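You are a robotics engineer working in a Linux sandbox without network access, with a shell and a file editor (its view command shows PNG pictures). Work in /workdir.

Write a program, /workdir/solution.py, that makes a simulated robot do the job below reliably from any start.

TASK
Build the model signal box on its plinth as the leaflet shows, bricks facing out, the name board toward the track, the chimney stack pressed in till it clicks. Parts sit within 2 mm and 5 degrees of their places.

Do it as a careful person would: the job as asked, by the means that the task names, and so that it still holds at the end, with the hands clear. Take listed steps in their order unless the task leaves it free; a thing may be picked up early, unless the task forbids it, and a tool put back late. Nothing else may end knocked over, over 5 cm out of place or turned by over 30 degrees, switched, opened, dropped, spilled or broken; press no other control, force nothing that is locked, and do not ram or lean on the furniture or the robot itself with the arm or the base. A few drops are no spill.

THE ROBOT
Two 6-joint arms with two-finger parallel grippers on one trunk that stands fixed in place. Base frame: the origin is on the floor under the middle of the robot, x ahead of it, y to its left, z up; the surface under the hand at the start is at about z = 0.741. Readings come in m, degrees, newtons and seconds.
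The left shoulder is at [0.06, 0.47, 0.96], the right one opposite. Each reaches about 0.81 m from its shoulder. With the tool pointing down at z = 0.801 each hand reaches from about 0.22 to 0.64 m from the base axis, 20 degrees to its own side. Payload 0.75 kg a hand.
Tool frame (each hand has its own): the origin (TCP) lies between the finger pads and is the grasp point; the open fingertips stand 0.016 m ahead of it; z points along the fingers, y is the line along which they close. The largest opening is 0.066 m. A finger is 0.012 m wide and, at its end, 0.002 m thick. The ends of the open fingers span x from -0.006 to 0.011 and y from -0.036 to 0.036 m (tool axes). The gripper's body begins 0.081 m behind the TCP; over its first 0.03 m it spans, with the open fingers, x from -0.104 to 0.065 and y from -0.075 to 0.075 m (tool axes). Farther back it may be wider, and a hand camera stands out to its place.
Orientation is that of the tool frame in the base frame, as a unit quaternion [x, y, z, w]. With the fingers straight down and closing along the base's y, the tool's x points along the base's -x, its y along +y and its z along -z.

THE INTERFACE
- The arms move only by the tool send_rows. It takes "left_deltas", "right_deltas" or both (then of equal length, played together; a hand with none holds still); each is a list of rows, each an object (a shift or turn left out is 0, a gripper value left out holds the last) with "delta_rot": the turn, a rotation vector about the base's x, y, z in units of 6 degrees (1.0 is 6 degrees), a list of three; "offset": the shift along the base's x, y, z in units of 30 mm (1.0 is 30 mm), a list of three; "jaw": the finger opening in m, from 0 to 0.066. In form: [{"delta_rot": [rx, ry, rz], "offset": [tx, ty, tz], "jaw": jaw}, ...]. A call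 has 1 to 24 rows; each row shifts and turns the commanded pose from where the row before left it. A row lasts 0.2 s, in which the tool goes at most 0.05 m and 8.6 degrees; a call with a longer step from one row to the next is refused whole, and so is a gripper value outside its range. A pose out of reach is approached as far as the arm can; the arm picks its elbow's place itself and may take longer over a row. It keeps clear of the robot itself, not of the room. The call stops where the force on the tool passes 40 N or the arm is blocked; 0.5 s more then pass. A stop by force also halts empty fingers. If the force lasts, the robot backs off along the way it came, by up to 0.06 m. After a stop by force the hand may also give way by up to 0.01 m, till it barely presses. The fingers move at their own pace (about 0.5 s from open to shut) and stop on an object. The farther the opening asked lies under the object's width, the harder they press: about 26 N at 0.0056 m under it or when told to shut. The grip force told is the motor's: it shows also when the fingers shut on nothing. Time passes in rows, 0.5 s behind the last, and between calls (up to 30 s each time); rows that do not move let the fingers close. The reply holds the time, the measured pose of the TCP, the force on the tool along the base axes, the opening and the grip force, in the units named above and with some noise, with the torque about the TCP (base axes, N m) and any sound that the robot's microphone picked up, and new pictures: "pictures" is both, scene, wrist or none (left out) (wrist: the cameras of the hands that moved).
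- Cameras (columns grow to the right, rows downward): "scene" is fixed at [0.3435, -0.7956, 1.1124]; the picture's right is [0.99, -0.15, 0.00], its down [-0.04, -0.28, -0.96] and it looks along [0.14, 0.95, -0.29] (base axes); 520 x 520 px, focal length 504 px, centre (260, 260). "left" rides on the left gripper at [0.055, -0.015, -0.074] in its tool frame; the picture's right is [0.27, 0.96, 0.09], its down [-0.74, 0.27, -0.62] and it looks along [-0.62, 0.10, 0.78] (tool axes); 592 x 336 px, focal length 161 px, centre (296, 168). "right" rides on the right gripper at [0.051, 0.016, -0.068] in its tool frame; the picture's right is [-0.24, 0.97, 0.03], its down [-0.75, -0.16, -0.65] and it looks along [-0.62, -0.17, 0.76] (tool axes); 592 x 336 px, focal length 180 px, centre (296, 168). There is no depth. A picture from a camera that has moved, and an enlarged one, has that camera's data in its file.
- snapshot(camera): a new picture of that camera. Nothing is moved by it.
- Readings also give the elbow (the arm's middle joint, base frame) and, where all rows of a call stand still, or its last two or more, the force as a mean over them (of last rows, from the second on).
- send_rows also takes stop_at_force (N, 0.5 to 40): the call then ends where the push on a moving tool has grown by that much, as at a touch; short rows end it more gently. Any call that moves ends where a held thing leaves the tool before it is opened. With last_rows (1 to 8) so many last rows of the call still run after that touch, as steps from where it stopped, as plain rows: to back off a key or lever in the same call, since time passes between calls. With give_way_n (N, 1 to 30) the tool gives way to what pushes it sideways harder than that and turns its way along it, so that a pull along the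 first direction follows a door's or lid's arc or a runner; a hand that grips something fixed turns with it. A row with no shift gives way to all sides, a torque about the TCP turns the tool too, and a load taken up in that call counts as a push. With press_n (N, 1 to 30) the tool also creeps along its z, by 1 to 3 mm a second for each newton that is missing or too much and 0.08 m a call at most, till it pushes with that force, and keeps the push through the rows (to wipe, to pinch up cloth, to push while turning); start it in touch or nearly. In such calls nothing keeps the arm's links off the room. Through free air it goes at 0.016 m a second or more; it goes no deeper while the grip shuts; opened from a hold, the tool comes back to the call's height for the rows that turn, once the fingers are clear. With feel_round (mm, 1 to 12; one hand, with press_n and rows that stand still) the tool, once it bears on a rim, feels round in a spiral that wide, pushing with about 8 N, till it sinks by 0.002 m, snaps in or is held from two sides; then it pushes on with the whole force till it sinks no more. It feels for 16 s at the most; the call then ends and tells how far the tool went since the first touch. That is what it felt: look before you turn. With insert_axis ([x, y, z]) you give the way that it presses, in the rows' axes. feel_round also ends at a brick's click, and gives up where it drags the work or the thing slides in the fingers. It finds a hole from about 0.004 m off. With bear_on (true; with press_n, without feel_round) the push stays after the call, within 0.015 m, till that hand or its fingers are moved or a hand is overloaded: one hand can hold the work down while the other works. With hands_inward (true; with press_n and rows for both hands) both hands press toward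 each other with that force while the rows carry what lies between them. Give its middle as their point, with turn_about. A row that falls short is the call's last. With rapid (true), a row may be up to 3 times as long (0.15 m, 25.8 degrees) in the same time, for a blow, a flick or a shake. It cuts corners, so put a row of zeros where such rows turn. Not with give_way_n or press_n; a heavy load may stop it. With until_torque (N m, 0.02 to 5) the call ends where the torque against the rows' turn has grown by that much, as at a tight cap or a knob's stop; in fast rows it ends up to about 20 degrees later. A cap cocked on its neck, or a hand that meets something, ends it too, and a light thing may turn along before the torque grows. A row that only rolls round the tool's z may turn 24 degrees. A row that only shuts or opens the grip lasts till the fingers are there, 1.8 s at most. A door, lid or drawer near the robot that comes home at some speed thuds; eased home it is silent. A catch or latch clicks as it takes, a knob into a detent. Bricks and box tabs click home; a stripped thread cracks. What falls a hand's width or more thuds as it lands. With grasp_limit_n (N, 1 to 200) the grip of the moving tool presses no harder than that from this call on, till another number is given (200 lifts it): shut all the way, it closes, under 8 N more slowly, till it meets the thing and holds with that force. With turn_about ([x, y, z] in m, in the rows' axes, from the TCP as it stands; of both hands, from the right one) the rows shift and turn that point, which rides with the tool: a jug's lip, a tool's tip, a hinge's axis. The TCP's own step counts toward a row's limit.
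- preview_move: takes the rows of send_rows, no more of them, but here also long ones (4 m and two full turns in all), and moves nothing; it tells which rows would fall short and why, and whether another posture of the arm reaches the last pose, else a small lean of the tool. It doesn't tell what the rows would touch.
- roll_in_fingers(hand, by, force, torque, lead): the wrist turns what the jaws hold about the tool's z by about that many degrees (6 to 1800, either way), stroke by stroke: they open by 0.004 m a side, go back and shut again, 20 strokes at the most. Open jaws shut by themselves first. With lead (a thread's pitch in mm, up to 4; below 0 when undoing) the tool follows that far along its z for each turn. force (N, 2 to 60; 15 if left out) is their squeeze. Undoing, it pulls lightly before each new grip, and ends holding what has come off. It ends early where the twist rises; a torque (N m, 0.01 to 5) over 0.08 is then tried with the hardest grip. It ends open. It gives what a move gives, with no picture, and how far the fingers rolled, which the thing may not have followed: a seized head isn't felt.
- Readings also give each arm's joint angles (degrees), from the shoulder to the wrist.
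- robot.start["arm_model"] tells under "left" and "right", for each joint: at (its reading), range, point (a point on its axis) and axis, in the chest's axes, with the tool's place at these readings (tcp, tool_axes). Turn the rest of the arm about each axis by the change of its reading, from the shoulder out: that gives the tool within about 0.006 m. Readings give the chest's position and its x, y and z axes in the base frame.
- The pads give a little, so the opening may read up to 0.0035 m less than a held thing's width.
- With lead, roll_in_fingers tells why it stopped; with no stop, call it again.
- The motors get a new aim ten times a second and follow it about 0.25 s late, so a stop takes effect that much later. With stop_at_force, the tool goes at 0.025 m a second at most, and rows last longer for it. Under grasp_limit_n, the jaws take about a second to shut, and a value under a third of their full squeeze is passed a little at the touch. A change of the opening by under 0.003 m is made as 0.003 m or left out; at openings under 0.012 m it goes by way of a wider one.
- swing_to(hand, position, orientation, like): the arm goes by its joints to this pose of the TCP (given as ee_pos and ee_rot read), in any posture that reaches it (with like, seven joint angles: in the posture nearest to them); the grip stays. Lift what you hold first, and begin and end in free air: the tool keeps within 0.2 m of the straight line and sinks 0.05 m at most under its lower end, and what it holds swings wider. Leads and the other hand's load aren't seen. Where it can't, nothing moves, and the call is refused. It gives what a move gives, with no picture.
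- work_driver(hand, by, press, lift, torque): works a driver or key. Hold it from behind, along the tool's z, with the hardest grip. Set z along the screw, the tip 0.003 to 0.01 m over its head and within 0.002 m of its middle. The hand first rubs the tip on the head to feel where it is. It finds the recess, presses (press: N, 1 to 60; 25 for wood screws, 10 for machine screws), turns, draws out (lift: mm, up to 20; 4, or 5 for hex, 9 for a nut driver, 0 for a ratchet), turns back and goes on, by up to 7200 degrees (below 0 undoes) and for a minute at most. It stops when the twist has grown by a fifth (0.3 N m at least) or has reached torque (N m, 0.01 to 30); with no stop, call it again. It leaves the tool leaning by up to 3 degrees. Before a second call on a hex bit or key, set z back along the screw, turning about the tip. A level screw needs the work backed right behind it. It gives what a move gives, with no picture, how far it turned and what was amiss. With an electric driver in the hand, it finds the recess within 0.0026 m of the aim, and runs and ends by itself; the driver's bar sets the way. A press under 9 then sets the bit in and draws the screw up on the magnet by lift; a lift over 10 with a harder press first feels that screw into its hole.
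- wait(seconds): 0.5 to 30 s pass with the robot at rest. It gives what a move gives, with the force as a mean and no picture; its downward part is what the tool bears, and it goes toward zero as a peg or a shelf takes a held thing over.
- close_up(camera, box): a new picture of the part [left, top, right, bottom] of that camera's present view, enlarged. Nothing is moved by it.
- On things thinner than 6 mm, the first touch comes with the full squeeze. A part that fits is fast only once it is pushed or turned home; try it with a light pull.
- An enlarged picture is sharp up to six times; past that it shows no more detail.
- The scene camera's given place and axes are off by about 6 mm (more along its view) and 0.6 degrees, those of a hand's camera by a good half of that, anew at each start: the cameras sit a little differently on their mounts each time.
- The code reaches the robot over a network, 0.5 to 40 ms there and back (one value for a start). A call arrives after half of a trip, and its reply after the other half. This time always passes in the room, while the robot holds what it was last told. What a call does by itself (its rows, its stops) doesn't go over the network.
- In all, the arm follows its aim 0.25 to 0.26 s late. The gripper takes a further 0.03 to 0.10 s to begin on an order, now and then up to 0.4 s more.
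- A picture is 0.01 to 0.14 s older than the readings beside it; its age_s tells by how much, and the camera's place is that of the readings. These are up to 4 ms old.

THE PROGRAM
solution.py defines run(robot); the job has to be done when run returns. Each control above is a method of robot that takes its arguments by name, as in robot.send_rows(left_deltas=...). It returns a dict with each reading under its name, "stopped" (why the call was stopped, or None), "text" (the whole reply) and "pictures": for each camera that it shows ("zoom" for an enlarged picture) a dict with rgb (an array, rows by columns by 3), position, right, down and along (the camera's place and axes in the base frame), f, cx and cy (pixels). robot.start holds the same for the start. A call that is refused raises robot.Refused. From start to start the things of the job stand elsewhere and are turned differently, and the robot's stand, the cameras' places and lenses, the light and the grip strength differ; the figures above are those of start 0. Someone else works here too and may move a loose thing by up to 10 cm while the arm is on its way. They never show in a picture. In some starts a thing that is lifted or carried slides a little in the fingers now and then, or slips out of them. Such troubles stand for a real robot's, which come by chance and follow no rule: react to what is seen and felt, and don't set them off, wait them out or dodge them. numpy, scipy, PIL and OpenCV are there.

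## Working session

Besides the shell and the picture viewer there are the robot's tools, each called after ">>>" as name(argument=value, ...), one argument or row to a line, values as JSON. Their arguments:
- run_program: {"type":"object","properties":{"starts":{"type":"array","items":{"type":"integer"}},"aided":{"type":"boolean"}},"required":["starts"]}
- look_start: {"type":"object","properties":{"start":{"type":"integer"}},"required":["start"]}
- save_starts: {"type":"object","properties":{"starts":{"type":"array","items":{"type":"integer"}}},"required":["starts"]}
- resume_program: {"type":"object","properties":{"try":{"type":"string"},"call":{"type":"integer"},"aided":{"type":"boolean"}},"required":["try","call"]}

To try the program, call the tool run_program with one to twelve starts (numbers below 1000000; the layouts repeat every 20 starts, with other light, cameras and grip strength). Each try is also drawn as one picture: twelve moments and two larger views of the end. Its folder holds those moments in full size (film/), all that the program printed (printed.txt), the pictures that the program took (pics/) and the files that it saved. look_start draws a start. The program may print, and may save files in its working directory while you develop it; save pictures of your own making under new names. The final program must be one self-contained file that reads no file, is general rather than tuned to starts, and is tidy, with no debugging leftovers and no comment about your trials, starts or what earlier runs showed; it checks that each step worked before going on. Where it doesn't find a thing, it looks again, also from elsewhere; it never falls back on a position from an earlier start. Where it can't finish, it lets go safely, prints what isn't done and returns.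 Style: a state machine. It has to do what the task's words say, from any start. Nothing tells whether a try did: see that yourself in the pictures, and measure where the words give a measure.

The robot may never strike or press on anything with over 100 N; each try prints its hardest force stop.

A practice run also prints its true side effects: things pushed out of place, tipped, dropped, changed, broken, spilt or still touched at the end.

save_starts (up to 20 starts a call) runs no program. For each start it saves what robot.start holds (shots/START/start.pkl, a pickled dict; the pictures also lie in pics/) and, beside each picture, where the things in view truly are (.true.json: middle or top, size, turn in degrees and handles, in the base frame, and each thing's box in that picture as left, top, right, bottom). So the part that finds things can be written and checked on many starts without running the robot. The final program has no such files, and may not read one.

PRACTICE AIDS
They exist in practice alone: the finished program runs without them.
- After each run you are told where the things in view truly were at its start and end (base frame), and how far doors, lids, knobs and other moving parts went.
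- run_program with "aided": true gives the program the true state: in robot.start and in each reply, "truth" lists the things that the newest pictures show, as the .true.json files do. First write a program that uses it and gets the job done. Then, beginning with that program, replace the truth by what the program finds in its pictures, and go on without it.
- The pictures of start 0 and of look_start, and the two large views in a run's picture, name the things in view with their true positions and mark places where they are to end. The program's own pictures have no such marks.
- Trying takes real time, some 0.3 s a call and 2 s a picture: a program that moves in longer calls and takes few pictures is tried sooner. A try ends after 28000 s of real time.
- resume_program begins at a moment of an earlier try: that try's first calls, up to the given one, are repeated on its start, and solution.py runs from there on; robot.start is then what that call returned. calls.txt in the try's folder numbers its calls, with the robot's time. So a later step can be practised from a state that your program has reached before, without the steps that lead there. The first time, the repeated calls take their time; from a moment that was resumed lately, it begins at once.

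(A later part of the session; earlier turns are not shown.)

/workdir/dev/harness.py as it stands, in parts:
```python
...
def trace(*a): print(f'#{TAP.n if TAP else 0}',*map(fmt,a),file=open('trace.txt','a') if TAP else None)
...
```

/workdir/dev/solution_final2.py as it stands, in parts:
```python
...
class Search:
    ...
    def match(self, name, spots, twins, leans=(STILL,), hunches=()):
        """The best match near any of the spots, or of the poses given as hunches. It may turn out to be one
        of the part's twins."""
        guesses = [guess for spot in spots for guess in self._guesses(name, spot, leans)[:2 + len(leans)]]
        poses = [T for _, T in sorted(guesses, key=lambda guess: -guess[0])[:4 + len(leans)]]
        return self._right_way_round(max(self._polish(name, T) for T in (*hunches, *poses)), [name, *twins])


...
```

View /tmp/a.png

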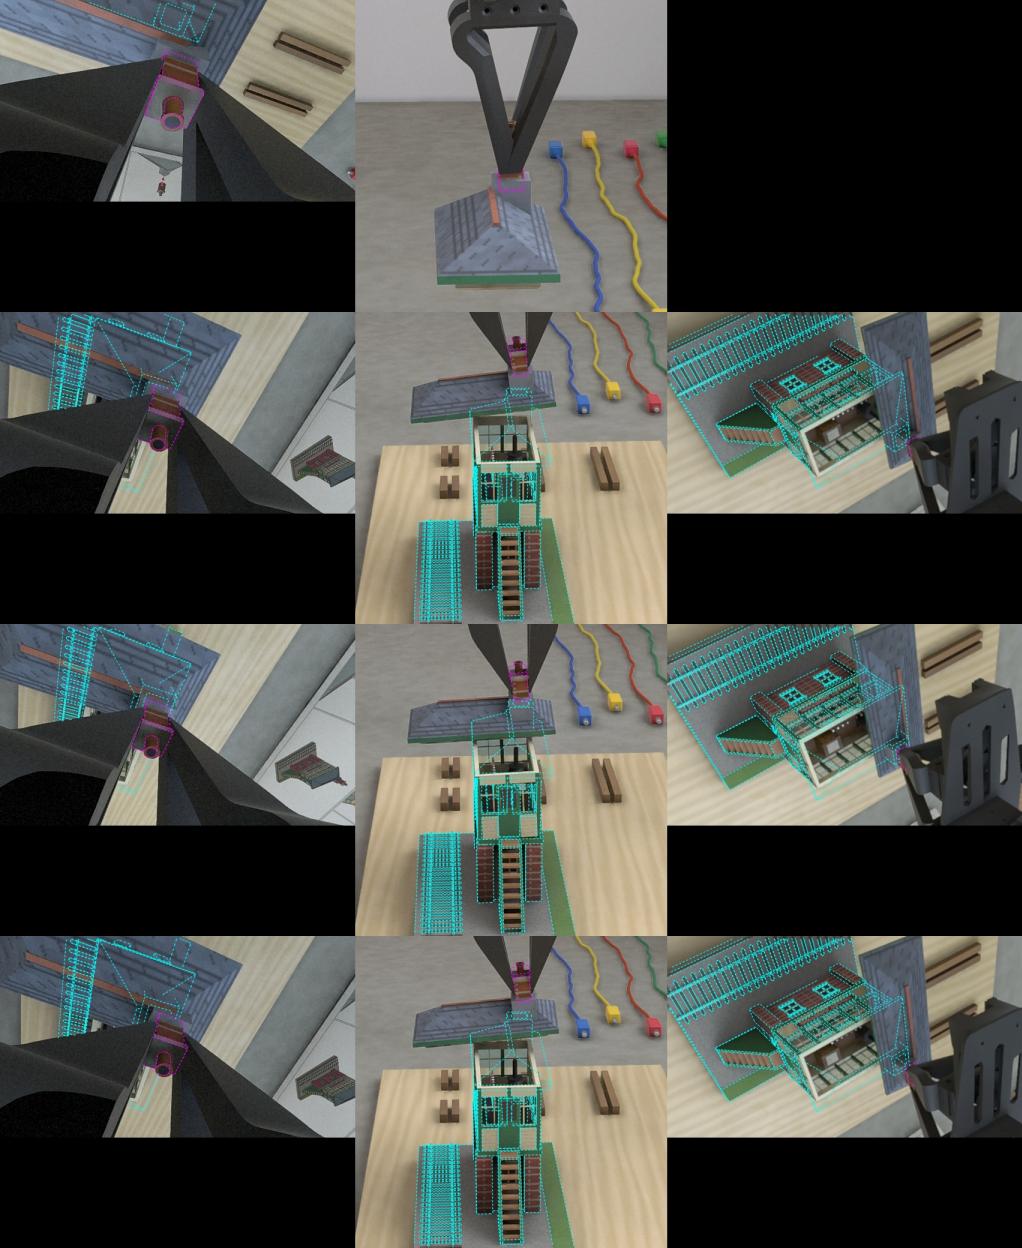

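```bash
cd /workdir && cat src/20_kit.py && grep -n "click\|heard" src/*.py
```

```text
# ---------------------------------------------------------------------------------------------
# The kit at its full size. Each part has x along the track, y away from it and z up from its foot.
# ---------------------------------------------------------------------------------------------

BOX_X, BOX_Y, GROUND = -22, 13, 14     # middle of the building and top of the plinth
PIT = ((32.2, 78.8), (4.7, 21.3))
STOVE_SOCKET, DESK_SOCKET = ((-38.8, -25.2), (2.2, 15.8)), ((3.7, 24.3), (3.2, 15.8))
LEVER_SOCKET = ((-29.3, 17.3), (-15.8, -3.2))
CHIMNEY_SOCKET = ((-38.25, -25.75), (3.75, 16.25))

# Redness, blueness and brightness of each material against the board's wood, then their spreads.
TONES = {
    'wood': (0, 0, 0, .03, .05, .17), 'table': (-.1, .21, -.08, .03, .04, .17),
    'rack': (.08, .03, -.5, .05, .06, .25), 'ballast': (-.1, .21, -.3, .04, .05, .2),
    'stone': (-.08, .16, -.05, .04, .05, .25), 'concrete': (-.09, .16, .08, .03, .04, .2),
    'grass': (-.4, -.2, -.46, .07, .08, .2), 'sleeper': (-.02, .17, -.65, .06, .05, .25),
    'steel': (-.1, .2, 0, .05, .06, .35), 'brick': (.22, .12, -.32, .13, .08, .26),
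    'buff': (.06, .13, -.1, .04, .05, .2), 'plaster': (-.15, .33, .52, .03, .04, .17),
    'green': (-.38, 0, -.6, .16, .09, .25), 'deck': (.1, -.1, -.2, .05, .08, .2),
    'iron': (-.11, .26, -.92, .06, .08, .25), 'cream': (-.09, .11, .2, .04, .05, .27),
    'sign': (.3, .2, -.45, .2, .1, .3), 'slate': (-.2, .34, -.6, .04, .05, .2),
    'ridge': (.23, .17, -.39, .1, .08, .2), 'lead': (-.18, .33, -.15, .04, .06, .22),
    'tread': (.11, -.06, -.5, .09, .09, .38), 'walnut': (.11, .07, -.48, .08, .08, .23),
    'drawer': (.14, -.08, -.33, .06, .09, .26), 'paper': (-.11, .21, .35, .03, .03, .13),
    'pot': (.25, .03, -.35, .09, .11, .22), 'stack': (.24, .15, -.35, .15, .08, .24),
    'yellow': (.03, -.4, -.1, .08, .35, .3), 'red': (.45, .25, -.45, .33, .2, .3),
    'blue': (-.3, .65, -.45, .22, .28, .3), 'shade': (-.08, .1, -1, .12, .1, .35),
    'finger': (-.14, .3, -.85, .06, .08, .4),
}
MATERIALS = list(TONES)
WOOD, TABLE, SLEEPER = map(MATERIALS.index, ('wood', 'table', 'sleeper'))
# Each material has two looks: lit from above, and darker and warmer on a side or in shadow.
LOOK_TONES = np.array([np.add(tone[:3], side) for tone in TONES.values() for side in (0, (.05, -.11, -.55))])
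LOOK_SPREADS = np.array([np.multiply(tone[3:], side) for tone in TONES.values() for side in (1, 1.3)])


def mirrored(span):
    return (-span[1], -span[0]), span


def rack_solids():
    return [box((x - half, x + half), np.add(y, rail), (0, 9), 'rack') for rail in mirrored((2, 8))
            for x, y, half in ((-195, -32, 15), (-275, -32, 15), (-235, 48, 40), (-235, 118, 40))]


def plinth_solids():
    solids = [box(95, 57, (0, 8), 'stone'), *holed((-95, 95), (-57, 57), (8, GROUND), [PIT], 'ballast'),
              box(95, (42, 57), (GROUND, GROUND + 0.2), 'grass'),
              box((-63, 19), (-3, 29), (GROUND, GROUND + 0.1), 'concrete')]
    pier = (((41, 44.8), (12, 15.85)), ((41, 44.8), (20.15, 24)), ((44.8, 53), (15.85, 24)),
            ((49.15, 53), (12, 15.85)))
    solids += [box(np.add(BOX_X, x), np.add(BOX_Y, y), (GROUND, 62), 'brick')
               for xs, ys in pier for x in mirrored(xs) for y in mirrored(ys)]
    solids += [box((x - 1.55, x + 1.6), (-53, -23), (GROUND, 14.6), 'sleeper', True)
               for x in -93 + 8.25 * np.arange(23)]
    return solids + [box(95, (y - 0.6, y + 0.6), (14.6, 16.3), 'steel', True) for y in (-46.75, -29.25)]


def window(x, z, half):
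    panes = [box(np.add(x, xs), (-2, -1.9), np.add(z, zs), 'iron')
             for xs in mirrored((0.5, half - 0.9)) for zs in mirrored((0.5, half + 1))]
    stones = [box((x - half - 1.5, x + half + 1.5), (-2.7, -1.7), zs, 'stone', True)
              for zs in ((z - half - 4.5, z - half - 2.4), (z + half + 2, z + half + 5.4))]
    return [box((x - half, x + half), (-1.9, -1.7), (z - half - 2.4, z + half + 2), 'cream'),
            *panes, *stones]


def wall_solids(half, material, *fittings):
    return [box(half, 1.7, (0, 47.7), material), box(half - 4, (1.7, 1.8), (0, 47.7), 'plaster'), *fittings]


def floor_solids():
    sockets = [STOVE_SOCKET, DESK_SOCKET, LEVER_SOCKET]
    return [box(40.5, 15.5, (0, 6), 'shade'), box(53, 24, (6, 10), 'green'),
            *holed((-48.7, 48.7), (-19.7, 19.7), (10, 16), sockets, 'deck'),
            *(box(*socket, (10, 10.1), 'iron') for socket in sockets)]


def cabin_solids():
    solids = []
    for zs, material in (((0, 18), 'cream'), ((18, 20), 'green'), ((43, 50), 'cream')):
        solids += holed((-52, 52), (-23, 23), zs, [((-49, 49), (-20, 20))], material)
    for ys in mirrored((20, 23.02)):
        solids += [box((x - 1.4, x + 1.4), ys, (0, 49.8), 'green') for x in (-30, -10, 10, 30)]
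    for xs in mirrored((49, 52.02)):
        solids += [box(xs, ys, (0, 49.8), 'green') for ys in (1.5, *mirrored((20, 23.02)))]
    return solids + [box(32, (-24, -23), (6, 16), 'sign', True), box((52, 52.4), 8, (2, 42), 'green', True)]


def roof_solids():
    slopes = [(x, y, 10) for x in (-57, 57) for y in (-28, 28)] + [(-32, 0, 26), (32, 0, 26)]
    return [box(48, 19, (0, 6), 'shade'), box(57, 28, (6, 10), 'green'), Solid(slopes, 'slate'),
            box(33, 1.5, (25.2, 27.8), 'ridge'),
            *holed((-41.5, -22.5), (0.5, 19.5), (12, 33), [CHIMNEY_SOCKET], 'lead')]


def stair_solids():
    outline = ((-23, 6), (23, 6), (23, 10), (-13, 58), (-23, 58))
    solids = [box(23, 8, (0, 6), 'stone'), box((-23, -12), 6.5, (56.5, 58), 'tread')]
    solids += [Solid([(x, y, z) for x, z in outline for y in ys], 'green') for ys in mirrored((6.5, 8))]
    flight = ((22, 6), (22.9, 10), (-12.2, 56.8), (-17, 56.8))
    return solids + [Solid([(x, y, z) for x, z in flight for y in (-6.5, 6.5)], 'tread')]


def lever_solids():
    solids = [box(23, 6, (0, 17), 'iron')]
    colours = 'yellow red red blue iron blue red yellow'.split()
    for x, colour in zip(np.linspace(-19, 19, 8), colours):
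        solids += [box((x - 1, x + 1), 1.2, (17, 30), colour),
                   box((x - 0.7, x + 0.7), 0.7, (30, 35), 'steel')]
    return solids


def desk_solids():
    drawers = [box(8, ys, (z, z + 4.2), 'drawer') for ys in mirrored((6, 6.2)) for z in (9, 14, 19)]
    return [box(10, 6, (0, 25), 'walnut'), box(6, 4, (25, 25.3), 'paper'), *drawers]


def stove_solids():
    return [box(6.5, 6.5, (0, 7), 'iron'), drum(6.25, (7, 25), 'iron'), drum(2, (25, 40), 'iron')]


def chimney_solids():
    shaft = [(x * h, y * h, z) for x in (-1, 1) for y in (-1, 1) for h, z in ((5, 0), (6, 1), (6, 22.5))]
    return [Solid(shaft, 'stack'), box(7, 7, (22.5, 25), 'stone'), drum(2.6, (25, 33), 'pot')]


@dataclasses.dataclass(frozen=True)
class Part:
    """How a part looks, where it goes and how it can be handled."""

    solids: list
    parent: str          # what it is seated in
    seat: np.ndarray     # its pose there
    depth: float         # how far it slides in
    foot: tuple          # half the length and width of what slides in
    grips: tuple         # closing axis, width and places at which it can be pinched
    rests: tuple         # the directions of the sides on which it can lie, but for its foot
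    folds: int = 1       # it looks the same after this fraction of a turn
    early: float = 3     # how far short of its seat it may be let go
    release: float = 5   # and by how much the fingers then open
    inset: tuple = (2.2, 2.2)    # how far inside the seat's corner its lowest corner first dips in
    tilt: tuple = (8, 8)         # the slopes of its foot at that moment, in degrees
    skew: float = 0              # and by how many degrees its far end is turned away from that corner's side
    corners: tuple = ((1, 1), (1, -1), (-1, 1), (-1, -1))
    slant: float = 0             # how far it keeps off along x for each millimetre above its seat

    @property
    def like_turns(self):
        return [turn(Z, 360 * k / self.folds) for k in range(self.folds)]


def wall(half, x, y, yaw, *looks):
    grips = [(Y, 3.4, [(a * half, 0, z) for a in (0, -0.25, 0.25) for z in (37, 42)]),
             (Z, 47.7, [(a * half, 0, 23.85) for a in (-0.6, 0.6)])]
    if 2 * half < 50:
        grips.append((X, 2 * half, [(0, 0, 23.85)]))
    return Part(wall_solids(half, *looks), 'plinth', shift((BOX_X + x, BOX_Y + y, GROUND)) @ turn(Z, yaw), 48,
                (half, 1.7), tuple(grips), (Y, -Y), early=18, inset=(1.3, 1.3), tilt=(90 / half, 9), skew=16 / half)


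PARTS = {
    'flue wall': wall(44.3, 0, 18, 180, 'buff', box((26, 42), (-6, -1.7), (12, 47.7), 'buff')),
    'two-window wall': wall(44.3, 0, -18, 0, 'brick', *window(-20, 25.5, 8), *window(20, 25.5, 8)),
    'one-window wall': wall(15.3, 47, 0, 90, 'buff', *window(0, 29.5, 6)),
    'door wall': wall(15.3, -47, 0, -90, 'brick', box(8, (-2, -1.7), (0, 38), 'green'),
                      box(10, (-3.2, -1.7), (38, 43.1), 'stone', True)),
    'floor': Part(floor_solids(), 'plinth', shift((BOX_X, BOX_Y, 56)), 6, (40.5, 15.5),
                  ((Y, 48, [(0, 0, 8), (-15, 0, 8), (15, 0, 8)]),), (Z,), tilt=(1.8, 4)),
    'stairs': Part(stair_solids(), 'plinth', shift((55.5, 13, 8)), 6, (23, 8),
                   ((Y, 16, [(-11, 0, 32), (-14, 0, 44), (-2, 0, 22)]), (X, 46, [(0, 0, 6)])), (Y, -Y, -X),
                   inset=(1.8, 2), tilt=(4, 7), corners=((1, 1), (1, -1)), slant=0.3),
    'desk': Part(desk_solids(), 'floor', shift((14, 9.5, 10)), 6, (10, 6),
                 ((Y, 12, [(0, 0, 17)]), (X, 20, [(0, 0, 17)])), (Y, X, Z), folds=2, tilt=(5, 8)),
    'stove': Part(stove_solids(), 'floor', shift((-32, 9, 10)), 6, (6.5, 6.5),
                  ((Y, 12.5, [(0, 0, 18)]), (X, 12.5, [(0, 0, 18)])), (Y,), folds=4),
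    'lever frame': Part(lever_solids(), 'floor', shift((-6, -9.5, 10)), 6, (23, 6),
                        ((Y, 12, [(0, 0, 13), (-6, 0, 13), (8, 0, 13)]), (X, 46, [(0, 0, 13)])), (Y, -Y),
                        tilt=(2.5, 8)),
    'cabin': Part(cabin_solids(), 'floor', shift((0, 0, 10)), 6, (49, 20),
                  ((Y, 46, [(0, 0, 43), (-20, 0, 43), (20, 0, 43)]),
                   (X, 3, [(-50.5, 0, 44), (50.5, 0, 44)])),
                  (Y, -Y, Z), inset=(-2.2, -1.8), tilt=(1.5, 3.5), corners=((1, 1), (-1, 1))),
    'roof': Part(roof_solids(), 'cabin', shift((0, 0, 44)), 6, (48, 19),
                 ((Y, 56, [(0, 0, 8), (-15, 0, 8), (15, 0, 8)]), (Y, 38, [(-12, 0, 2), (12, 0, 2)])),
                 (Z + Y / 2, Z - Y / 2), inset=(1.5, 1.5), tilt=(1.5, 3.5)),
    'chimney': Part(chimney_solids(), 'roof', shift((-32, 10, 26.7)), 6.3, (6, 6),
                    ((Y, 12, [(0, 0, 17)]), (X, 12, [(0, 0, 17)])), (Y,), folds=4, release=24, inset=(1.8, 1.8)),
}
WALLS = [name for name in PARTS if name.endswith('wall')]
GROUNDS = {'table': ([box(420, (-170, 240), (-12, -11), 'table')], 12),
           'board': ([box(320, (-102, 188), (-11, 0), 'wood'), *rack_solids()], 8),
           'plinth': (plinth_solids(), 3)}


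@functools.cache
def full_size(name):
    return Shape(PARTS[name].solids, 1.2) if name in PARTS else Shape(*GROUNDS[name])
src/40_arm.py:92:        self.clicks = 0
src/40_arm.py:187:        self.clicks += any(word in str(reply.get('heard')) for word in ('snap', 'click'))
src/40_arm.py:260:        it clicks, and eases off again. Each joint's aim gets ahead by as much as the joint gives way."""
src/40_arm.py:262:        clicks = self.clicks
src/40_arm.py:264:            if self.clicks == clicks:
src/40_arm.py:266:                trace('press', newtons, self.tool[:3, 3], np.array(self.reply[self.name + '_ft_force']), self.clicks)
src/80_hands.py:201:        clicks. Gives the arm that did it."""
src/90_job.py:42:    def clicked(self):
src/90_job.py:43:        return any(arm.clicks for arm in self.rig.arms.values())
src/90_job.py:131:            arm.clicks = 0
src/90_job.py:144:            if self.clicked:
src/90_job.py:146:        raise Trouble(f'the {self.name} does not click')
```

```bash
cd /workdir && cat src/40_arm.py | sed -n '/^class Arm/,$p'; sed -n '/^class Solid/,$p' src/10_geometry.py
```

```text
class Arm:
    """One arm. `errors` tells how its readings are off: for each joint an offset, a sag under the
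    arm's weight and two terms that go round with it; last, a shift and turn of the fingers.
    `bias` is what pictures add to that for the place where the hand now is."""

    ERROR_SPREADS = np.array([[0.05] * 6, [0, 0.005, 0.005, 0.015, 0.015, 0], [0.004] * 6, [0.004] * 6,
                              [0.7, 0.5, 1.2, 0.004, 0.004, 0.004]])

    def __init__(self, robot, name):
        self.robot, self.name = robot, name
        self.side = 1 if name == 'left' else -1
        self.shoulder = np.array([60.0, 470 * self.side, 960])
        self.errors, self.bias = np.zeros_like(self.ERROR_SPREADS), STILL
        self.clicks = 0
        self._take(robot.start)
        self.command = self.holding
        picture = robot.start['pictures'][name]
        self.mount = inv(self.reading @ TCP_TO_TIPS) @ camera_pose(picture)
        self.f, self.size = picture['f'], np.array(picture['rgb'].shape[1::-1])
        self.gaze = unit((0, -0.28 * self.size[1], self.f))
        self.home = np.radians([-10 * self.side, -28, 95, 0, 80, 0])

    # Kinematics; all of it takes arrays of postures or poses as well.

    def _links(self, q):
        waist = spin(2, q[..., 0])
        elbow = self.shoulder + (waist @ spin(1, q[..., 1] + CRANK))[..., 2] * UPPER_ARM
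        forearm = waist @ spin(1, q[..., 1] + q[..., 2] - np.pi / 2) @ spin(0, q[..., 3])
        hand = forearm @ spin(1, q[..., 4]) @ spin(0, q[..., 5]) @ TOOL_AXES
        return waist, elbow, forearm, elbow + forearm[..., 0] * FOREARM, hand

    def forward(self, q):
        *_, wrist, hand = self._links(q)
        T = np.zeros(q.shape[:-1] + (4, 4))
        T[..., :3, :3], T[..., :3, 3], T[..., 3, 3] = hand, wrist + hand[..., 2] * WRIST_TO_TCP, 1
        return T

    def inverse(self, T):
        x, y, z = np.moveaxis(T[..., :3, 3] - T[..., :3, 2] * WRIST_TO_TCP - self.shoulder, -1, 0)
        far = np.clip(np.sqrt(x * x + y * y + z * z), 10, UPPER_ARM + FOREARM - 0.1)
        waist = np.arctan2(y, x)
        raised = np.arccos((UPPER_ARM ** 2 + far ** 2 - FOREARM ** 2) / (2 * UPPER_ARM * far))
        upper = np.arctan2(np.hypot(x, y), z) - raised
        bend = np.arccos((far ** 2 - UPPER_ARM ** 2 - FOREARM ** 2) / (2 * UPPER_ARM * FOREARM))
        M = spin(1, np.pi / 2 - upper - bend) @ spin(2, -waist) @ T[..., :3, :3] @ TOOL_AXES.T
        return np.stack([waist, upper - CRANK, bend + CRANK, np.arctan2(M[..., 1, 0], -M[..., 2, 0]),
                         np.arccos(np.clip(M[..., 0, 0], -1, 1)), np.arctan2(M[..., 0, 1], M[..., 0, 2])], -1)

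    def loads(self, q):
        """Roughly the torques that the arm's weight puts on its joints, in newton metres."""
        waist, elbow, forearm, wrist, hand = self._links(q)
        weights = ((self.shoulder / 3 + elbow / 1.5, 7.8), (0.35 * elbow + 0.65 * wrist, 6.9),
                   (wrist + 95 * hand[..., 2], 7.4))
        hinges = ((self.shoulder, waist[..., 1], 0), (elbow, waist[..., 1], 1), (wrist, forearm[..., 0], 2),
                  (wrist, forearm[..., 1], 2))
        torques = np.zeros(q.shape)
        for joint, (point, axis, first) in enumerate(hinges, 1):
            lever = sum((centre - point) * newtons for centre, newtons in weights[first:]) / 1000
            torques[..., joint] = lever[..., 0] * axis[..., 1] - lever[..., 1] * axis[..., 0]
        return torques

    def _misreading(self, q):
        offset, sag, sine, cosine, _ = self.errors
        return offset + sag * self.loads(q) + sine * np.sin(q) + cosine * np.cos(q)

    def tool_at(self, q):
        return self.bias @ self.forward(q + self._misreading(q)) @ TCP_TO_TIPS @ untwist(self.errors[-1])

    def camera_at(self, q):
        return self.tool_at(q) @ self.mount

    def posture(self, tool):
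        """The joint readings at which the fingers truly are at this pose."""
        true = self.inverse(inv(self.bias) @ tool @ inv(TCP_TO_TIPS @ untwist(self.errors[-1])))
        return true - self._misreading(true - self._misreading(true))

    def leeway(self, tool):
        """By how many degrees the joints stay inside their working ranges at this pose."""
        q = self.posture(tool)
        return np.degrees(np.minimum(q - JOINT_LOW, JOINT_HIGH - q).min(-1))

    @property
    def tool(self):
        return self.tool_at(self.q)

    def beads(self, q):
        """The centres and radii of balls that cover the arm."""
        _, elbow, _, wrist, _ = self._links(q)
        links = np.r_[np.linspace(self.shoulder, elbow, 8), np.linspace(elbow, wrist, 8)]
        hand = apply(self.tool_at(q), np.r_[HAND_POINTS[::3], finger_points(self.opening)[::5]])
        return np.r_[links, hand], np.repeat([55, 12], [len(links), len(hand)])

    def clearance(self, other, postures):
        """How near the arm comes to the other one in these postures."""
        theirs, their_radii = other.beads(other.q)
        return min((cdist(own, theirs) - radii[:, None] - their_radii).min()
                   for own, radii in map(self.beads, postures))

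    def sight_pose(self, target, orientation, distance):
        """The pose with that orientation from which the camera sees the target clear of the fingers."""
        tool = orientation.copy()
        tool[..., :3, 3] = target - tool[..., :3, :3] @ apply(self.mount, distance * self.gaze)
        return tool

    # Motion

    def _take(self, reply):
        self.reply = reply  # dev
        self.clicks += any(word in str(reply.get('heard')) for word in ('snap', 'click'))
        self.reading = pose(Rotation.from_quat(reply[self.name + '_ee_rot']).as_matrix(),
                            np.array(reply[self.name + '_ee_pos']) * 1000)
        self.q = self.inverse(self.reading)
        self.opening = reply[self.name + '_grip_width'] * 1000
        self.lift = reply[self.name + '_ft_force'][2]  # dev

    def _send(self, rows, **options):
        reply = self.robot.send_rows(**{self.name + '_deltas': rows}, **options)
        self._take(reply)
        if reply['stopped']:
            self.command = self.reading
            raise Trouble(f"the {self.name} arm stopped: {reply['stopped']}")
        if 'out of reach' in reply['text']:
            self.command = self.holding
            raise Trouble(f'the {self.name} arm fell short')

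    @property
    def holding(self):
        """The command that holds the arm where it is."""
        return self.forward(self.q - SAG * self.loads(self.q))

    @property
    def aim(self):
        """The posture that the motors are told to take."""
        return self.inverse(self.command)

    def drive(self, postures):
        """Gives the motors these postures as their aims, one for each row."""
        for first in range(0, len(postures), 24):
            poses = [self.command, *self.forward(np.array(postures[first:first + 24]))]
            self._send([{'offset': ((B[:3, 3] - A[:3, 3]) / 30).tolist(),
                         'delta_rot': (np.degrees(rotvec(B[:3, :3] @ A[:3, :3].T)) / 6).tolist()}
                        for A, B in zip(poses, poses[1:])])
            self.command = poses[-1]

    def ramp(self, start, end, pace=30.0):
        """Postures from one to another, with the tool going about `pace` from each to the next."""
        fine = self.forward(np.linspace(start, end, 21))
        rows = max(max(apart(a, b) / pace, angle(a, b) / (pace / 4)) for a, b in zip(fine, fine[1:])) * 20
        return list(np.linspace(start, end, int(rows) + 2)[1:])

    def _reaching(self, tool):
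        """The posture for a pose; if that is too far off, the tool leans outward till its tips get there."""
        axis = unit(np.cross(tool[:3, 2], tool[:3, 3] - self.shoulder))
        postures = self.posture([about(tool[:3, 3], turn(axis, lean)) for lean in np.arange(0, 40, 0.5)] @ tool)
        return postures[np.argmax(postures[:, 2] > JOINT_LOW[2] - OVERRUN[2])]

    def along(self, tools, q):
        """The postures that lead on from one through these poses, as nearly as the joints' ranges allow."""
        postures = np.unwrap([q, *map(self._reaching, tools)], axis=0)[1:]
        return list(np.clip(postures, JOINT_LOW - OVERRUN, JOINT_HIGH + OVERRUN))

    def move(self, postures, pace=30.0, rest=1, learn=0.0):
        """Moves through these postures and rests at the last. The aims lead the joints by their sag and
        friction; in free air, a share of the error that is left is learnt for the next move."""
        q, aims = self.q, [self.aim]
        for goal in postures:
            lead = PLAY * np.clip((goal - q) / SMALLEST_STEP, -1, 1)
            first, last = (posture + lead - SAG * self.loads(posture) for posture in (q, goal))
            aims += self.ramp(aims[-1], first) + self.ramp(first, last, pace)
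            q = goal
        self.drive(aims[1:] + aims[-1:] * rest)
        if np.abs(q - self.q).max() > 0.2:
            self.command = self.holding
            raise Trouble(f'the {self.name} arm did not get where it was sent')
        self.command = self.forward(aims[-1] - learn * np.clip(q - self.q, -0.03, 0.03))

    def follow(self, tools, pace, **options):
        self.move(self.along(tools, self.q), pace, **options)

    def bear_down(self, hardest):
        """Pushes straight down on what the fingers touch, harder in steps up to that many newtons or till
        it clicks, and eases off again. Each joint's aim gets ahead by as much as the joint gives way."""
        start, levers = self.aim, (self.tool[2, 3] - self.tool_at(self.q + 1e-3 * np.eye(6))[:, 2, 3])
        clicks = self.clicks
        for newtons in range(4, hardest + 1, 4):
            if self.clicks == clicks:
                self.drive([start + SAG * levers * min(n, newtons) for n in range(newtons - 3, newtons + 3)])
                trace('press', newtons, self.tool[:3, 3], np.array(self.reply[self.name + '_ft_force']), self.clicks)
        self.drive(self.ramp(self.aim, start, 3))

    def grip(self, opening, force=200):
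        self._send([{'jaw': float(np.clip(opening, 0, WIDE_OPEN)) / 1000}], grasp_limit_n=force)
class Solid:
    """The hull of some corners. Trim shows in pictures, but neither hides nor hits anything."""

    def __init__(self, corners, material, trim=False):
        self.corners = np.array(corners, float)
        self.material = MATERIALS.index(material)
        planes = ConvexHull(self.corners).equations
        self.planes = planes[np.unique(planes.round(5) + 0.0, axis=0, return_index=True)[1]]
        self.on = np.abs(self.planes[:, :3] @ self.corners.T + self.planes[:, 3:]) < 1e-4
        self.paint = np.ptp(self.corners, axis=0).min() < 0.35
        self.trim = trim or self.paint

    def edges(self):
        for i, j in itertools.combinations(range(len(self.planes)), 2):
            shared = self.corners[self.on[i] & self.on[j]]
            if len(shared) == 2:
                yield shared[0], shared[1], self.planes[i, :3], self.planes[j, :3]


def box(xs, ys, zs, material, trim=False):
    """A block; a single number stands for a span from minus to plus that much."""
    spans = [(-s, s) if np.isscalar(s) else s for s in (xs, ys, zs)]
    return Solid(list(itertools.product(*spans)), material, trim)


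def drum(radius, zs, material):
    ring = np.arange(16) * np.pi / 8
    return Solid([(radius * np.cos(a), radius * np.sin(a), z) for a in ring for z in zs], material)


def holed(xs, ys, zs, holes, material):
    """A slab with rectangular holes (xs, ys), cut into blocks."""
    cuts = sorted({*xs, *(x for hole in holes for x in hole[0])})
    blocks = []
    for strip in zip(cuts, cuts[1:]):
        stops = sorted([*ys, *(y for hx, hy in holes if hx[0] < np.mean(strip) < hx[1] for y in hy)])
        blocks += [box(strip, span, zs, material) for span in zip(stops[::2], stops[1::2])]
    return blocks


class Shape:
    """A union of solids, with the edges and surface points that can show in a picture."""

    def __init__(self, solids, spacing):
        self.solids = solids
        runs = [run for solid in solids for edge in solid.edges() for run in self._runs(solid, *edge)]
        self.ends, self.normals, self.sides = (np.array(c) for c in zip(*runs))
        surface = [np.concatenate(c) for c in zip(*(self._surface(s, spacing) for s in solids))]
        mixed = np.argsort(np.arange(len(surface[0])) * 0.618034 % 1)
        self.points, self.facing, self.materials = (c[mixed] for c in surface)
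        bulk = [s for s in solids if not s.trim]
        self.hulls = [s.planes for s in bulk]
        self.lumps = [s.corners for s in bulk]
        self.coats = [(s.material, s.corners) for s in solids]
        corners = np.concatenate(self.lumps)
        self.corners = corners[ConvexHull(corners).vertices]
        self.low, self.high = corners.min(0), corners.max(0)
        self.middle = (self.low + self.high) / 2
        self.radius = np.linalg.norm(self.high - self.low) / 2

    def scaled(self, factor):
        other = copy.copy(self)
        for name in ('ends', 'points', 'corners', 'low', 'high', 'middle', 'radius'):
            setattr(other, name, getattr(self, name) * factor)
        other.hulls = [planes * [1, 1, 1, factor] for planes in self.hulls]
        other.lumps = [corners * factor for corners in self.lumps]
        other.coats = [(material, corners * factor) for material, corners in self.coats]
        return other

    def _material_at(self, points, paint):
        found = np.full(len(points), -1)
        low, high = points.min(0), points.max(0)
        for s in self.solids:
            if (paint or not s.paint) and (s.corners.min(0) < high).all() and (s.corners.max(0) > low).all():
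                found[(points @ s.planes[:, :3].T + s.planes[:, 3]).max(1) < 0] = s.material
        return found

    def _runs(self, solid, a, b, n1, n2):
        """The stretches of a solid's edge that are edges of the union too. Each comes with the
        normal and the material of the face on either side."""
        length = np.linalg.norm(b - a)
        if length < 0.6:
            return
        count = int(min(length * 2, 200)) + 1
        p = a + np.outer((np.arange(count) + 0.5) / count, b - a)
        d1, d2 = unit(n1 * (n1 @ n2) - n2), unit(n2 * (n1 @ n2) - n1)
        if solid.paint:
            if abs(n2[np.ptp(solid.corners, axis=0).argmin()]) > 0.9:
                n1, d1 = n2, d2
            probes = [p + 0.1 * d1 + 0.1 * n1, p - 0.1 * d1 - 0.4 * n1]
        else:
            probes = [p + 0.1 * (u * d + v * n) for d, n in ((d1, n1), (d2, n2))
                      for u, v in ((1, 1), (-1, 1), (-1, -1))]
        kinds = zip(*(self._material_at(q, False) for q in probes))
        own, done = solid.material, 0
        for kind, group in itertools.groupby(kinds):
            ends = a + np.outer(np.array([done, done := done + len(list(group))]) / count, b - a)
            if solid.paint:
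                if kind[0] < 0 <= kind[1]:
                    yield ends, (n1, n1), (own, kind[1])
            elif kind[0] < 0 and kind[3] < 0:
                yield ends, (n1, n2), (own, own)
            elif kind[0] < 0 or kind[3] < 0:
                d, n, above, beyond = (d1, n1, *kind[1:3]) if kind[0] < 0 else (d2, n2, *kind[4:])
                if above >= 0:
                    yield ends, (n, d), (own, above)
                elif beyond > own:
                    yield ends, (n, n), (own, beyond)

    def _surface(self, solid, spacing):
        points, normals = [], []
        for plane, on in zip(solid.planes, solid.on):
            face = solid.corners[on]
            u = unit(min(face[1:] - face[0], key=np.linalg.norm))
            axes = np.array([u, np.cross(plane[:3], u)])
            flat = (face - face[0]) @ axes.T
            count = int(np.prod(np.ptp(flat, axis=0)) / spacing ** 2 + 0.5)
            spread = (0.5 + np.outer(np.arange(count), [0.7548777, 0.5698403])) % 1
            points.append(face[0] + (flat.min(0) + spread * np.ptp(flat, axis=0)) @ axes)
            normals.append(np.tile(plane[:3], (count, 1)))
        p, n = np.concatenate(points), np.concatenate(normals)
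        keep = (p @ solid.planes[:, :3].T + solid.planes[:, 3]).max(1, initial=-1) < 1e-3
        if len(p):
            keep &= self._material_at(p + 0.02 * n, True) < 0
        return p[keep], n[keep], np.full(keep.sum(), solid.material)

    def hides(self, points, eye):
        """Whether the shape lies between each point and the eye."""
        hidden = np.zeros(len(points), bool)
        reach = np.linalg.norm(eye - points, axis=1)
        rays = (eye - points) / reach[:, None]
        to_middle = self.middle - points
        along = np.clip(np.sum(to_middle * rays, 1), 0, reach)
        near = np.flatnonzero(np.linalg.norm(to_middle - along[:, None] * rays, axis=1) < self.radius)
        if len(near):
            p, r, far = points[near].T, rays[near].T, reach[near]
            for planes in self.hulls:
                rate = planes[:, :3] @ r + 1e-12
                t = -(planes[:, :3] @ p + planes[:, 3:] + 0.03) / rate
                enter = np.where(rate < 0, t, 0).max(0)
                leave = np.where(rate > 0, t, far).min(0)
                hidden[near[leave > np.maximum(enter, 0) + 0.05]] = True
        return hidden

    def distance(self, points):
        """About how far each point is from the shape; below zero inside it."""
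        return np.min([(planes[:, :3] @ points.T + planes[:, 3:]).max(0) for planes in self.hulls], 0)


class Body:
    """A shape at a pose."""

    def __init__(self, shape, T):
        self.shape, self.T = shape, T

    @property
    def middle(self):
        return apply(self.T, self.shape.middle)

    def moved(self, motion):
        return Body(self.shape, motion @ self.T)

    def surroundings(self, margin):
        """The corners of a box round the body."""
        return apply(self.T, list(itertools.product(*zip(self.shape.low - margin, self.shape.high + margin))))

    def spans(self, points):
        """Whether each point is right above or below the body's box."""
        local = apply(inv(self.T), points)
        return ((local > self.shape.low) & (local < self.shape.high))[..., :2].all(-1)

    def hides(self, points, eye):
        back = inv(self.T)
        return self.shape.hides(apply(back, points), apply(back, eye))

    def distance(self, points):
        return self.shape.distance(apply(inv(self.T), points))
```

```bash
cd /workdir && cat > dev/t52.py <<'E'
import glob,re,collections,numpy as np
S=collections.defaultdict(list);H=collections.Counter()
for f in sorted(glob.glob('/workdir/runs/0[23]*/trace.txt')):
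    if int(f.split('/')[3][:3])<23: continue
    st=None
    for l in open(f):
        m=re.match(r'#\d+ STATE (\w+) (.*?) t ',l)
        if m: st=(m[1],m[2])
        m=re.search(r"'heard': '(.*?)'",l)
        if m and m[1]!='thud': H[(m[1],st)]+=1
        m=re.match(r'#\d+ SEATED (floor|cabin|roof) ([\d.]+) ([-\d.]+ )?\[(.*?)\] ([\d.]+)',l)
        if m: S[m[1]].append((float(m[2]),float(m[3] or 'nan'),float(m[5]),np.linalg.norm([float(x) for x in m[4].split()[3:]]),f.split('/')[3]))
for k,v in H.items(): print(k,v)
for k,v in S.items():
    a=np.array([x[:4] for x in v]);print(k,len(a),'min',np.nanmin(a,0),'max',np.nanmax(a,0),'p90',np.nanpercentile(a,90,axis=0))
    print([x for x in v if x[2]>1.3])
E
python dev/t52.py; cat src/70_rig.py
```

```text
('snap', ('PRESS', 'chimney')) 33
('snap', ('INSERT', 'chimney')) 2
('pop', ('INSERT', 'chimney')) 1
floor 12 min [0.88       0.64       0.36       0.09165151] max [0.92       0.92       0.76       0.49091751] p90 [0.92       0.917      0.756      0.46434119]
[]
cabin 12 min [0.75       0.53       0.07       0.03741657] max [0.87       0.65       0.61       0.23345235] p90 [0.838      0.648      0.557      0.22204477]
[]
roof 12 min [0.83       0.76       0.07       0.20149442] max [0.93       0.92       0.75       0.81908486] p90 [0.917      0.89       0.619      0.47297136]
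[]


# ---------------------------------------------------------------------------------------------
# Moving about and looking
# ---------------------------------------------------------------------------------------------

OUTLOOKS = np.array([turn(X, sideways) @ turn(Y, forward) @ turn(Z, roll) @ DOWN for roll in range(0, 360, 20)
                     for sideways in range(-45, 46, 15) for forward in range(-75, 46, 15)])


def squaring(tool, T, share=1.0):
    """That share of the motion by which closing fingers turn a part square between them."""
    cosines = tool[:3, 1] @ T[:3, :3]
    k = np.abs(cosines).argmax()
    axis = unit(np.cross(T[:3, k] * cosines[k], tool[:3, 1]))
    return about(apply(tool, -Z * 3), rot(axis * share * np.arccos(min(abs(cosines[k]), 1))))


@dataclasses.dataclass
class Load:
    """A part in the fingers."""

    arm: Arm
    name: str
    shape: Shape
    width: float
    grip: np.ndarray         # its pose in the tool's axes
    pinched: np.ndarray      # a point of it midway between the faces that the fingers are on
    failures: int = 0        # how many steps have gone wrong in this grip

    @property
    def body(self):
        return Body(self.shape, self.arm.tool @ self.grip)

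    @property
    def centred(self):
        """The part, put midway between the fingers."""
        return Body(self.shape, self.arm.tool @ shift(-Y * apply(self.grip, self.pinched)) @ self.grip)

    @property
    def held(self):
        return self.arm.opening > min(self.width / 2, 5)

    @property
    def askew(self):
        return angle(squaring(STILL, self.grip), STILL) > 6

    def tool_for(self, T):
        return T @ inv(self.grip)


class Rig:
    """Both arms and the cameras."""

    LOOSE_HEIGHT = 62    # no loose part stands higher than this
    NEAREST = 110        # the hands stay this far ahead of the robot's middle

    def __init__(self, robot, site):
        self.site = site
        self.arms = {name: Arm(robot, name) for name in ('left', 'right')}
        self.cameras = Cameras(robot, site, self.arms)
        self.calibration, self.calibrated = None, False
        self.load = None
        self.watcher = None

    def bulk(self, arm):
        """Points on the gripper and on what it holds, in the tool's axes."""
        points = [HAND_POINTS, finger_points(arm.opening)]
        if self.load and self.load.arm is arm:
            points.append(apply(self.load.grip, np.r_[self.load.shape.corners, self.load.shape.points[:60]]))
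        return np.concatenate(points)

    def other(self, arm):
        return self.arms['left' if arm.name == 'right' else 'right']

    @property
    def clear_level(self):
        """The height above which no loose part is in the way."""
        return self.site.T[2, 3] + self.LOOSE_HEIGHT + 20

    @property
    def onlookers(self):
        """The cameras that see the working hand."""
        return ['scene', self.watcher.name] if self.watcher else ['scene']

    def travel(self, arm, tool):
        """Goes from one pose in free air to another, with the other arm out of the way."""
        self.park(self.other(arm))
        self.cross(arm, tool)

    def park(self, arm):
        """Takes an arm out of the way; one that only watches goes first."""
        watcher, self.watcher = self.watcher, None
        for leaving in filter(None, (watcher, arm)):
            if np.abs(leaving.q - leaving.home).max() > 0.15:
                self.cross(leaving, leaving.tool_at(leaving.home))

    def park_all(self):
        for arm in sorted(self.arms.values(), key=lambda arm: -arm.tool[2, 3]):
            self.park(arm)

    def cross(self, arm, end):
        """Goes up, across and down."""
        arm.bias = STILL
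        start, points, relief = arm.tool, self.bulk(arm), self.site.relief()
        near = apart(start, end) < 80 and angle(start, end) < 25
        lows = [apply(T, points)[:, 2].min() - self.site.T[2, 3] for T in (start, end)]
        for height in (min(lows) if near else self.LOOSE_HEIGHT + 30) + np.arange(0, 320, 20):
            rises = np.maximum(height - np.array(lows), 0)
            up, down = (arm.along(between(T, shift(Z * rise) @ T, int(rise / 40) + 1), arm.posture(T))
                        for T, rise in zip((start, end), rises))
            swept = apply(arm.tool_at(np.linspace(up[-1], down[-1], 40)), points)
            if near and relief.headroom(swept, 8).min() > 10:
                break
            if relief.headroom(swept, 25).min() > 25 and swept[..., 2].min() > self.clear_level:
                break
        arm.move([*up, up[-1], down[-1], *down[::-1], *arm.along([end], down[0])])

    def room_at(self, arm, tool, relief):
        return arm.leeway(tool) > 1 and relief.headroom(apply(tool, self.bulk(arm)), 16).min() > 20

    def aloft(self, arm, tool, relief):
        """Whether the hand is clear of everything at this pose, also of parts that haven't been found."""
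        nearest, _, lowest = apply(tool, self.bulk(arm)).min(0)
        return nearest > self.NEAREST and lowest > self.clear_level and self.room_at(arm, tool, relief)

    def _vantages(self, arms, target, direction, distance, past=()):
        """Arms and poses from which the target can be seen past some bodies, from about that direction."""
        relief, options = self.site.relief(), []
        for arm, farther in itertools.product(arms, (0, 50, 110)):
            tools = arm.sight_pose(target, OUTLOOKS, distance + farther)
            tools = tools[arm.leeway(tools) > 6]
            off = np.arccos(np.clip(unit((tools @ arm.mount)[:, :3, 3] - target) @ unit(direction), -1, 1))
            costs = off + 0.08 * np.linalg.norm(arm.posture(tools) - arm.q, axis=1) + farther / 500
            options += zip(costs, itertools.repeat(arm), tools)
        for _, arm, tool in sorted(options, key=lambda option: option[0]):
            eye = (tool @ arm.mount)[:3, 3]
            if self.aloft(arm, tool, relief) and not any(body.hides(target[None], eye)[0] for body in (BEAM, *past)):
                yield arm, tool

    def look_at(self, points, direction, distance, past):
        """A view of these points from one of the hands."""
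        for arm, tool in self._vantages(self.arms.values(), points.mean(0), direction, distance, past):
            self.travel(arm, tool)
            return self.cameras.close_on(arm.name, points)
        raise Trouble('no hand can get a look there')

    def post_watcher(self, worker, points, direction=None):
        """Has the idle hand look at the points where the other works; if no direction is given, from across the
        scene camera's line of sight."""
        if direction is None:
            across = unit(np.cross(Z, self.cameras.scene_pose[:3, 3] - points[0]))
            direction = unit(-across * np.sign(across[0]) - self.site.T[:3, 1]) + 0.5 * Z
        hand = [Body(HAND, shift(-Z * lower) @ worker.tool) for lower in (15, 40)]
        for arm, tool in self._vantages([self.other(worker)], points.mean(0), direction, 260):
            if max(body.hides(points, (tool @ arm.mount)[:3, 3]).mean() for body in hand) < 0.3 \
                    and arm.clearance(worker, np.linspace(arm.q, arm.posture(tool), 10)) > 55:
                self.watcher = arm
                trace('watcher', np.degrees(arm.posture(tool)), apply(inv(self.site.T), (tool @ arm.mount)[:3, 3]))
                return self.cross(arm, tool)

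    # Calibration

    def calibrate(self):
        self.park_all()
        self._spot_plinth()
        self.calibration = Calibration(self.site, self.arms.values())
        for arm in self.arms.values():
            self._fit_fingers(arm)
            for tool in self._stations(arm, 16):
                self.travel(arm, tool)
                known = len(self.calibration.sightings[arm])
                search = (60, 8, (-20, 0, 20)) if not known else (30, 4) if known < 4 else ()
                camera, fit = self.cameras.sight_plinth(arm.name, (10, 2), *search)
                trace('sight', fit.share, tw(inv(arm.camera_at(arm.q)) @ camera))
                if fit.share > 0.76:
                    self.calibration.add(arm, camera, fit.information)
            if len(self.calibration.sightings[arm]) < 6:
                raise Trouble(f'the {arm.name} camera does not find the plinth')
            self.park(arm)
        self.cameras.scene_pose, fit = self.cameras.sight_plinth('scene', (20, 2), 40, 2, (-25, 0, 25))
        trace('scene', fit.share)
        self.calibrated = True

    def _spot_plinth(self):
        """Finds roughly where the board and the plinth are, anywhere on the table."""
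        site, options = self.site, []
        view = self.cameras.whole('scene')
        view.blockers = []
        site.place(*Site.ROUGHLY)
        self.cameras.prepare(view)
        turns = grid(site.T, 0, 1, range(-30, 31, 4))
        found = scan([view], [site.board, site.plinth], turns, grid(site.T, 240, 12), 12)
        for T in [motion @ site.T for _, motion in found[:4]]:
            site.place(T, site.scale)
            self.cameras.prepare(view)
            bodies = [site.board, site.plinth]
            start = scan([view], bodies, grid(T, 0, 1, range(-4, 5), (-16, 0, 16)), grid(T, 32, 4), 4)[0][1]
            fit = Fit([view], bodies, [], [Freedom(bodies, T, (20, 20, 20, 1, 1, 3))], (6, 4, 3, 2), start)
            options.append((fit.share, fit.motion @ T))
        _, T = max(options, key=lambda option: option[0])
        trace('spot', np.array([share for share, _ in options]))
        site.place(shift(T[:3, 3]) @ turn(Z, np.degrees(np.arctan2(T[1, 0], T[0, 0]))), site.scale)

    def _fit_fingers(self, arm):
        """Finds how the hand's camera truly sits against the fingers."""
        best, mount = 0, arm.mount
        tips = list(itertools.product((-12, 10), (-40, 40), (-16, 8)))
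        for opening, place in ((48, (0, 230, 170)), (42, (-130, 330, 190)), (52, (-80, 150, 200))):
            self.travel(arm, shift(self.site.T[:3, 3] + np.multiply(place, (1, arm.side, 1))) @ DOWN)
            arm.grip(opening)
            view = self.cameras.close_on(arm.name, apply(arm.tool, tips))
            fingers, view.blockers = fingers_at(arm.tool, arm.opening), []
            view.mask([])
            found = scan([view], fingers, grid(view.T, 0, 1, lifts=range(-10, 11, 2)), grid(view.T, 12, 1), 1.5)
            fit = best_fit([motion for _, motion in found], [view], fingers, [],
                           [Freedom(fingers, view.T, np.repeat((6, 0.3), 3))], (8, 6, 4, 3, 2, 2))
            show('fingers', [view], [finger.moved(fit.motion) for finger in fingers])
            trace('fingers', fit.share, tw(inv(arm.mount) @ inv(fit.motion @ arm.tool) @ view.T))
            if fit.share > best:
                best, mount = fit.share, inv(fit.motion @ arm.tool) @ view.T
            if best > 0.8:
                break
        arm.mount = mount
        arm.grip(WIDE_OPEN)

    def _stations(self, arm, count):
        """Poses from which the arm can see the plinth, in postures as unlike each other as can be."""
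        dice, relief, tools = np.random.default_rng(0), self.site.relief(), []
        while len(tools) < 400:
            heading, lean, roll, distance, aside = dice.uniform((0, 0, 0, 170, -190), (360, 62, 360, 330, 190))
            orientation = turn(Z, heading) @ turn(X, lean) @ turn(Z, roll) @ DOWN
            tool = arm.sight_pose(self.site.plinth.middle, orientation, distance) @ shift(arm.mount[:3, 0] * aside)
            if abs(aside) < 0.6 * distance and arm.leeway(tool) > 6 and self.aloft(arm, shift(-Z * 35) @ tool, relief):
                tools.append(tool)
        postures = arm.posture(np.array(tools))
        unlike = cdist(postures, postures, 'seuclidean')
        chosen = [unlike.max(1).argmin()]
        while len(chosen) < count:
            chosen.append(unlike[chosen].min(0).argmax())
        route = chosen[:1]
        while len(route) < count:
            route.append(min(set(chosen) - set(route), key=lambda k: np.abs(postures[k] - postures[route[-1]]).sum()))
        return [tools[k] for k in route]
```

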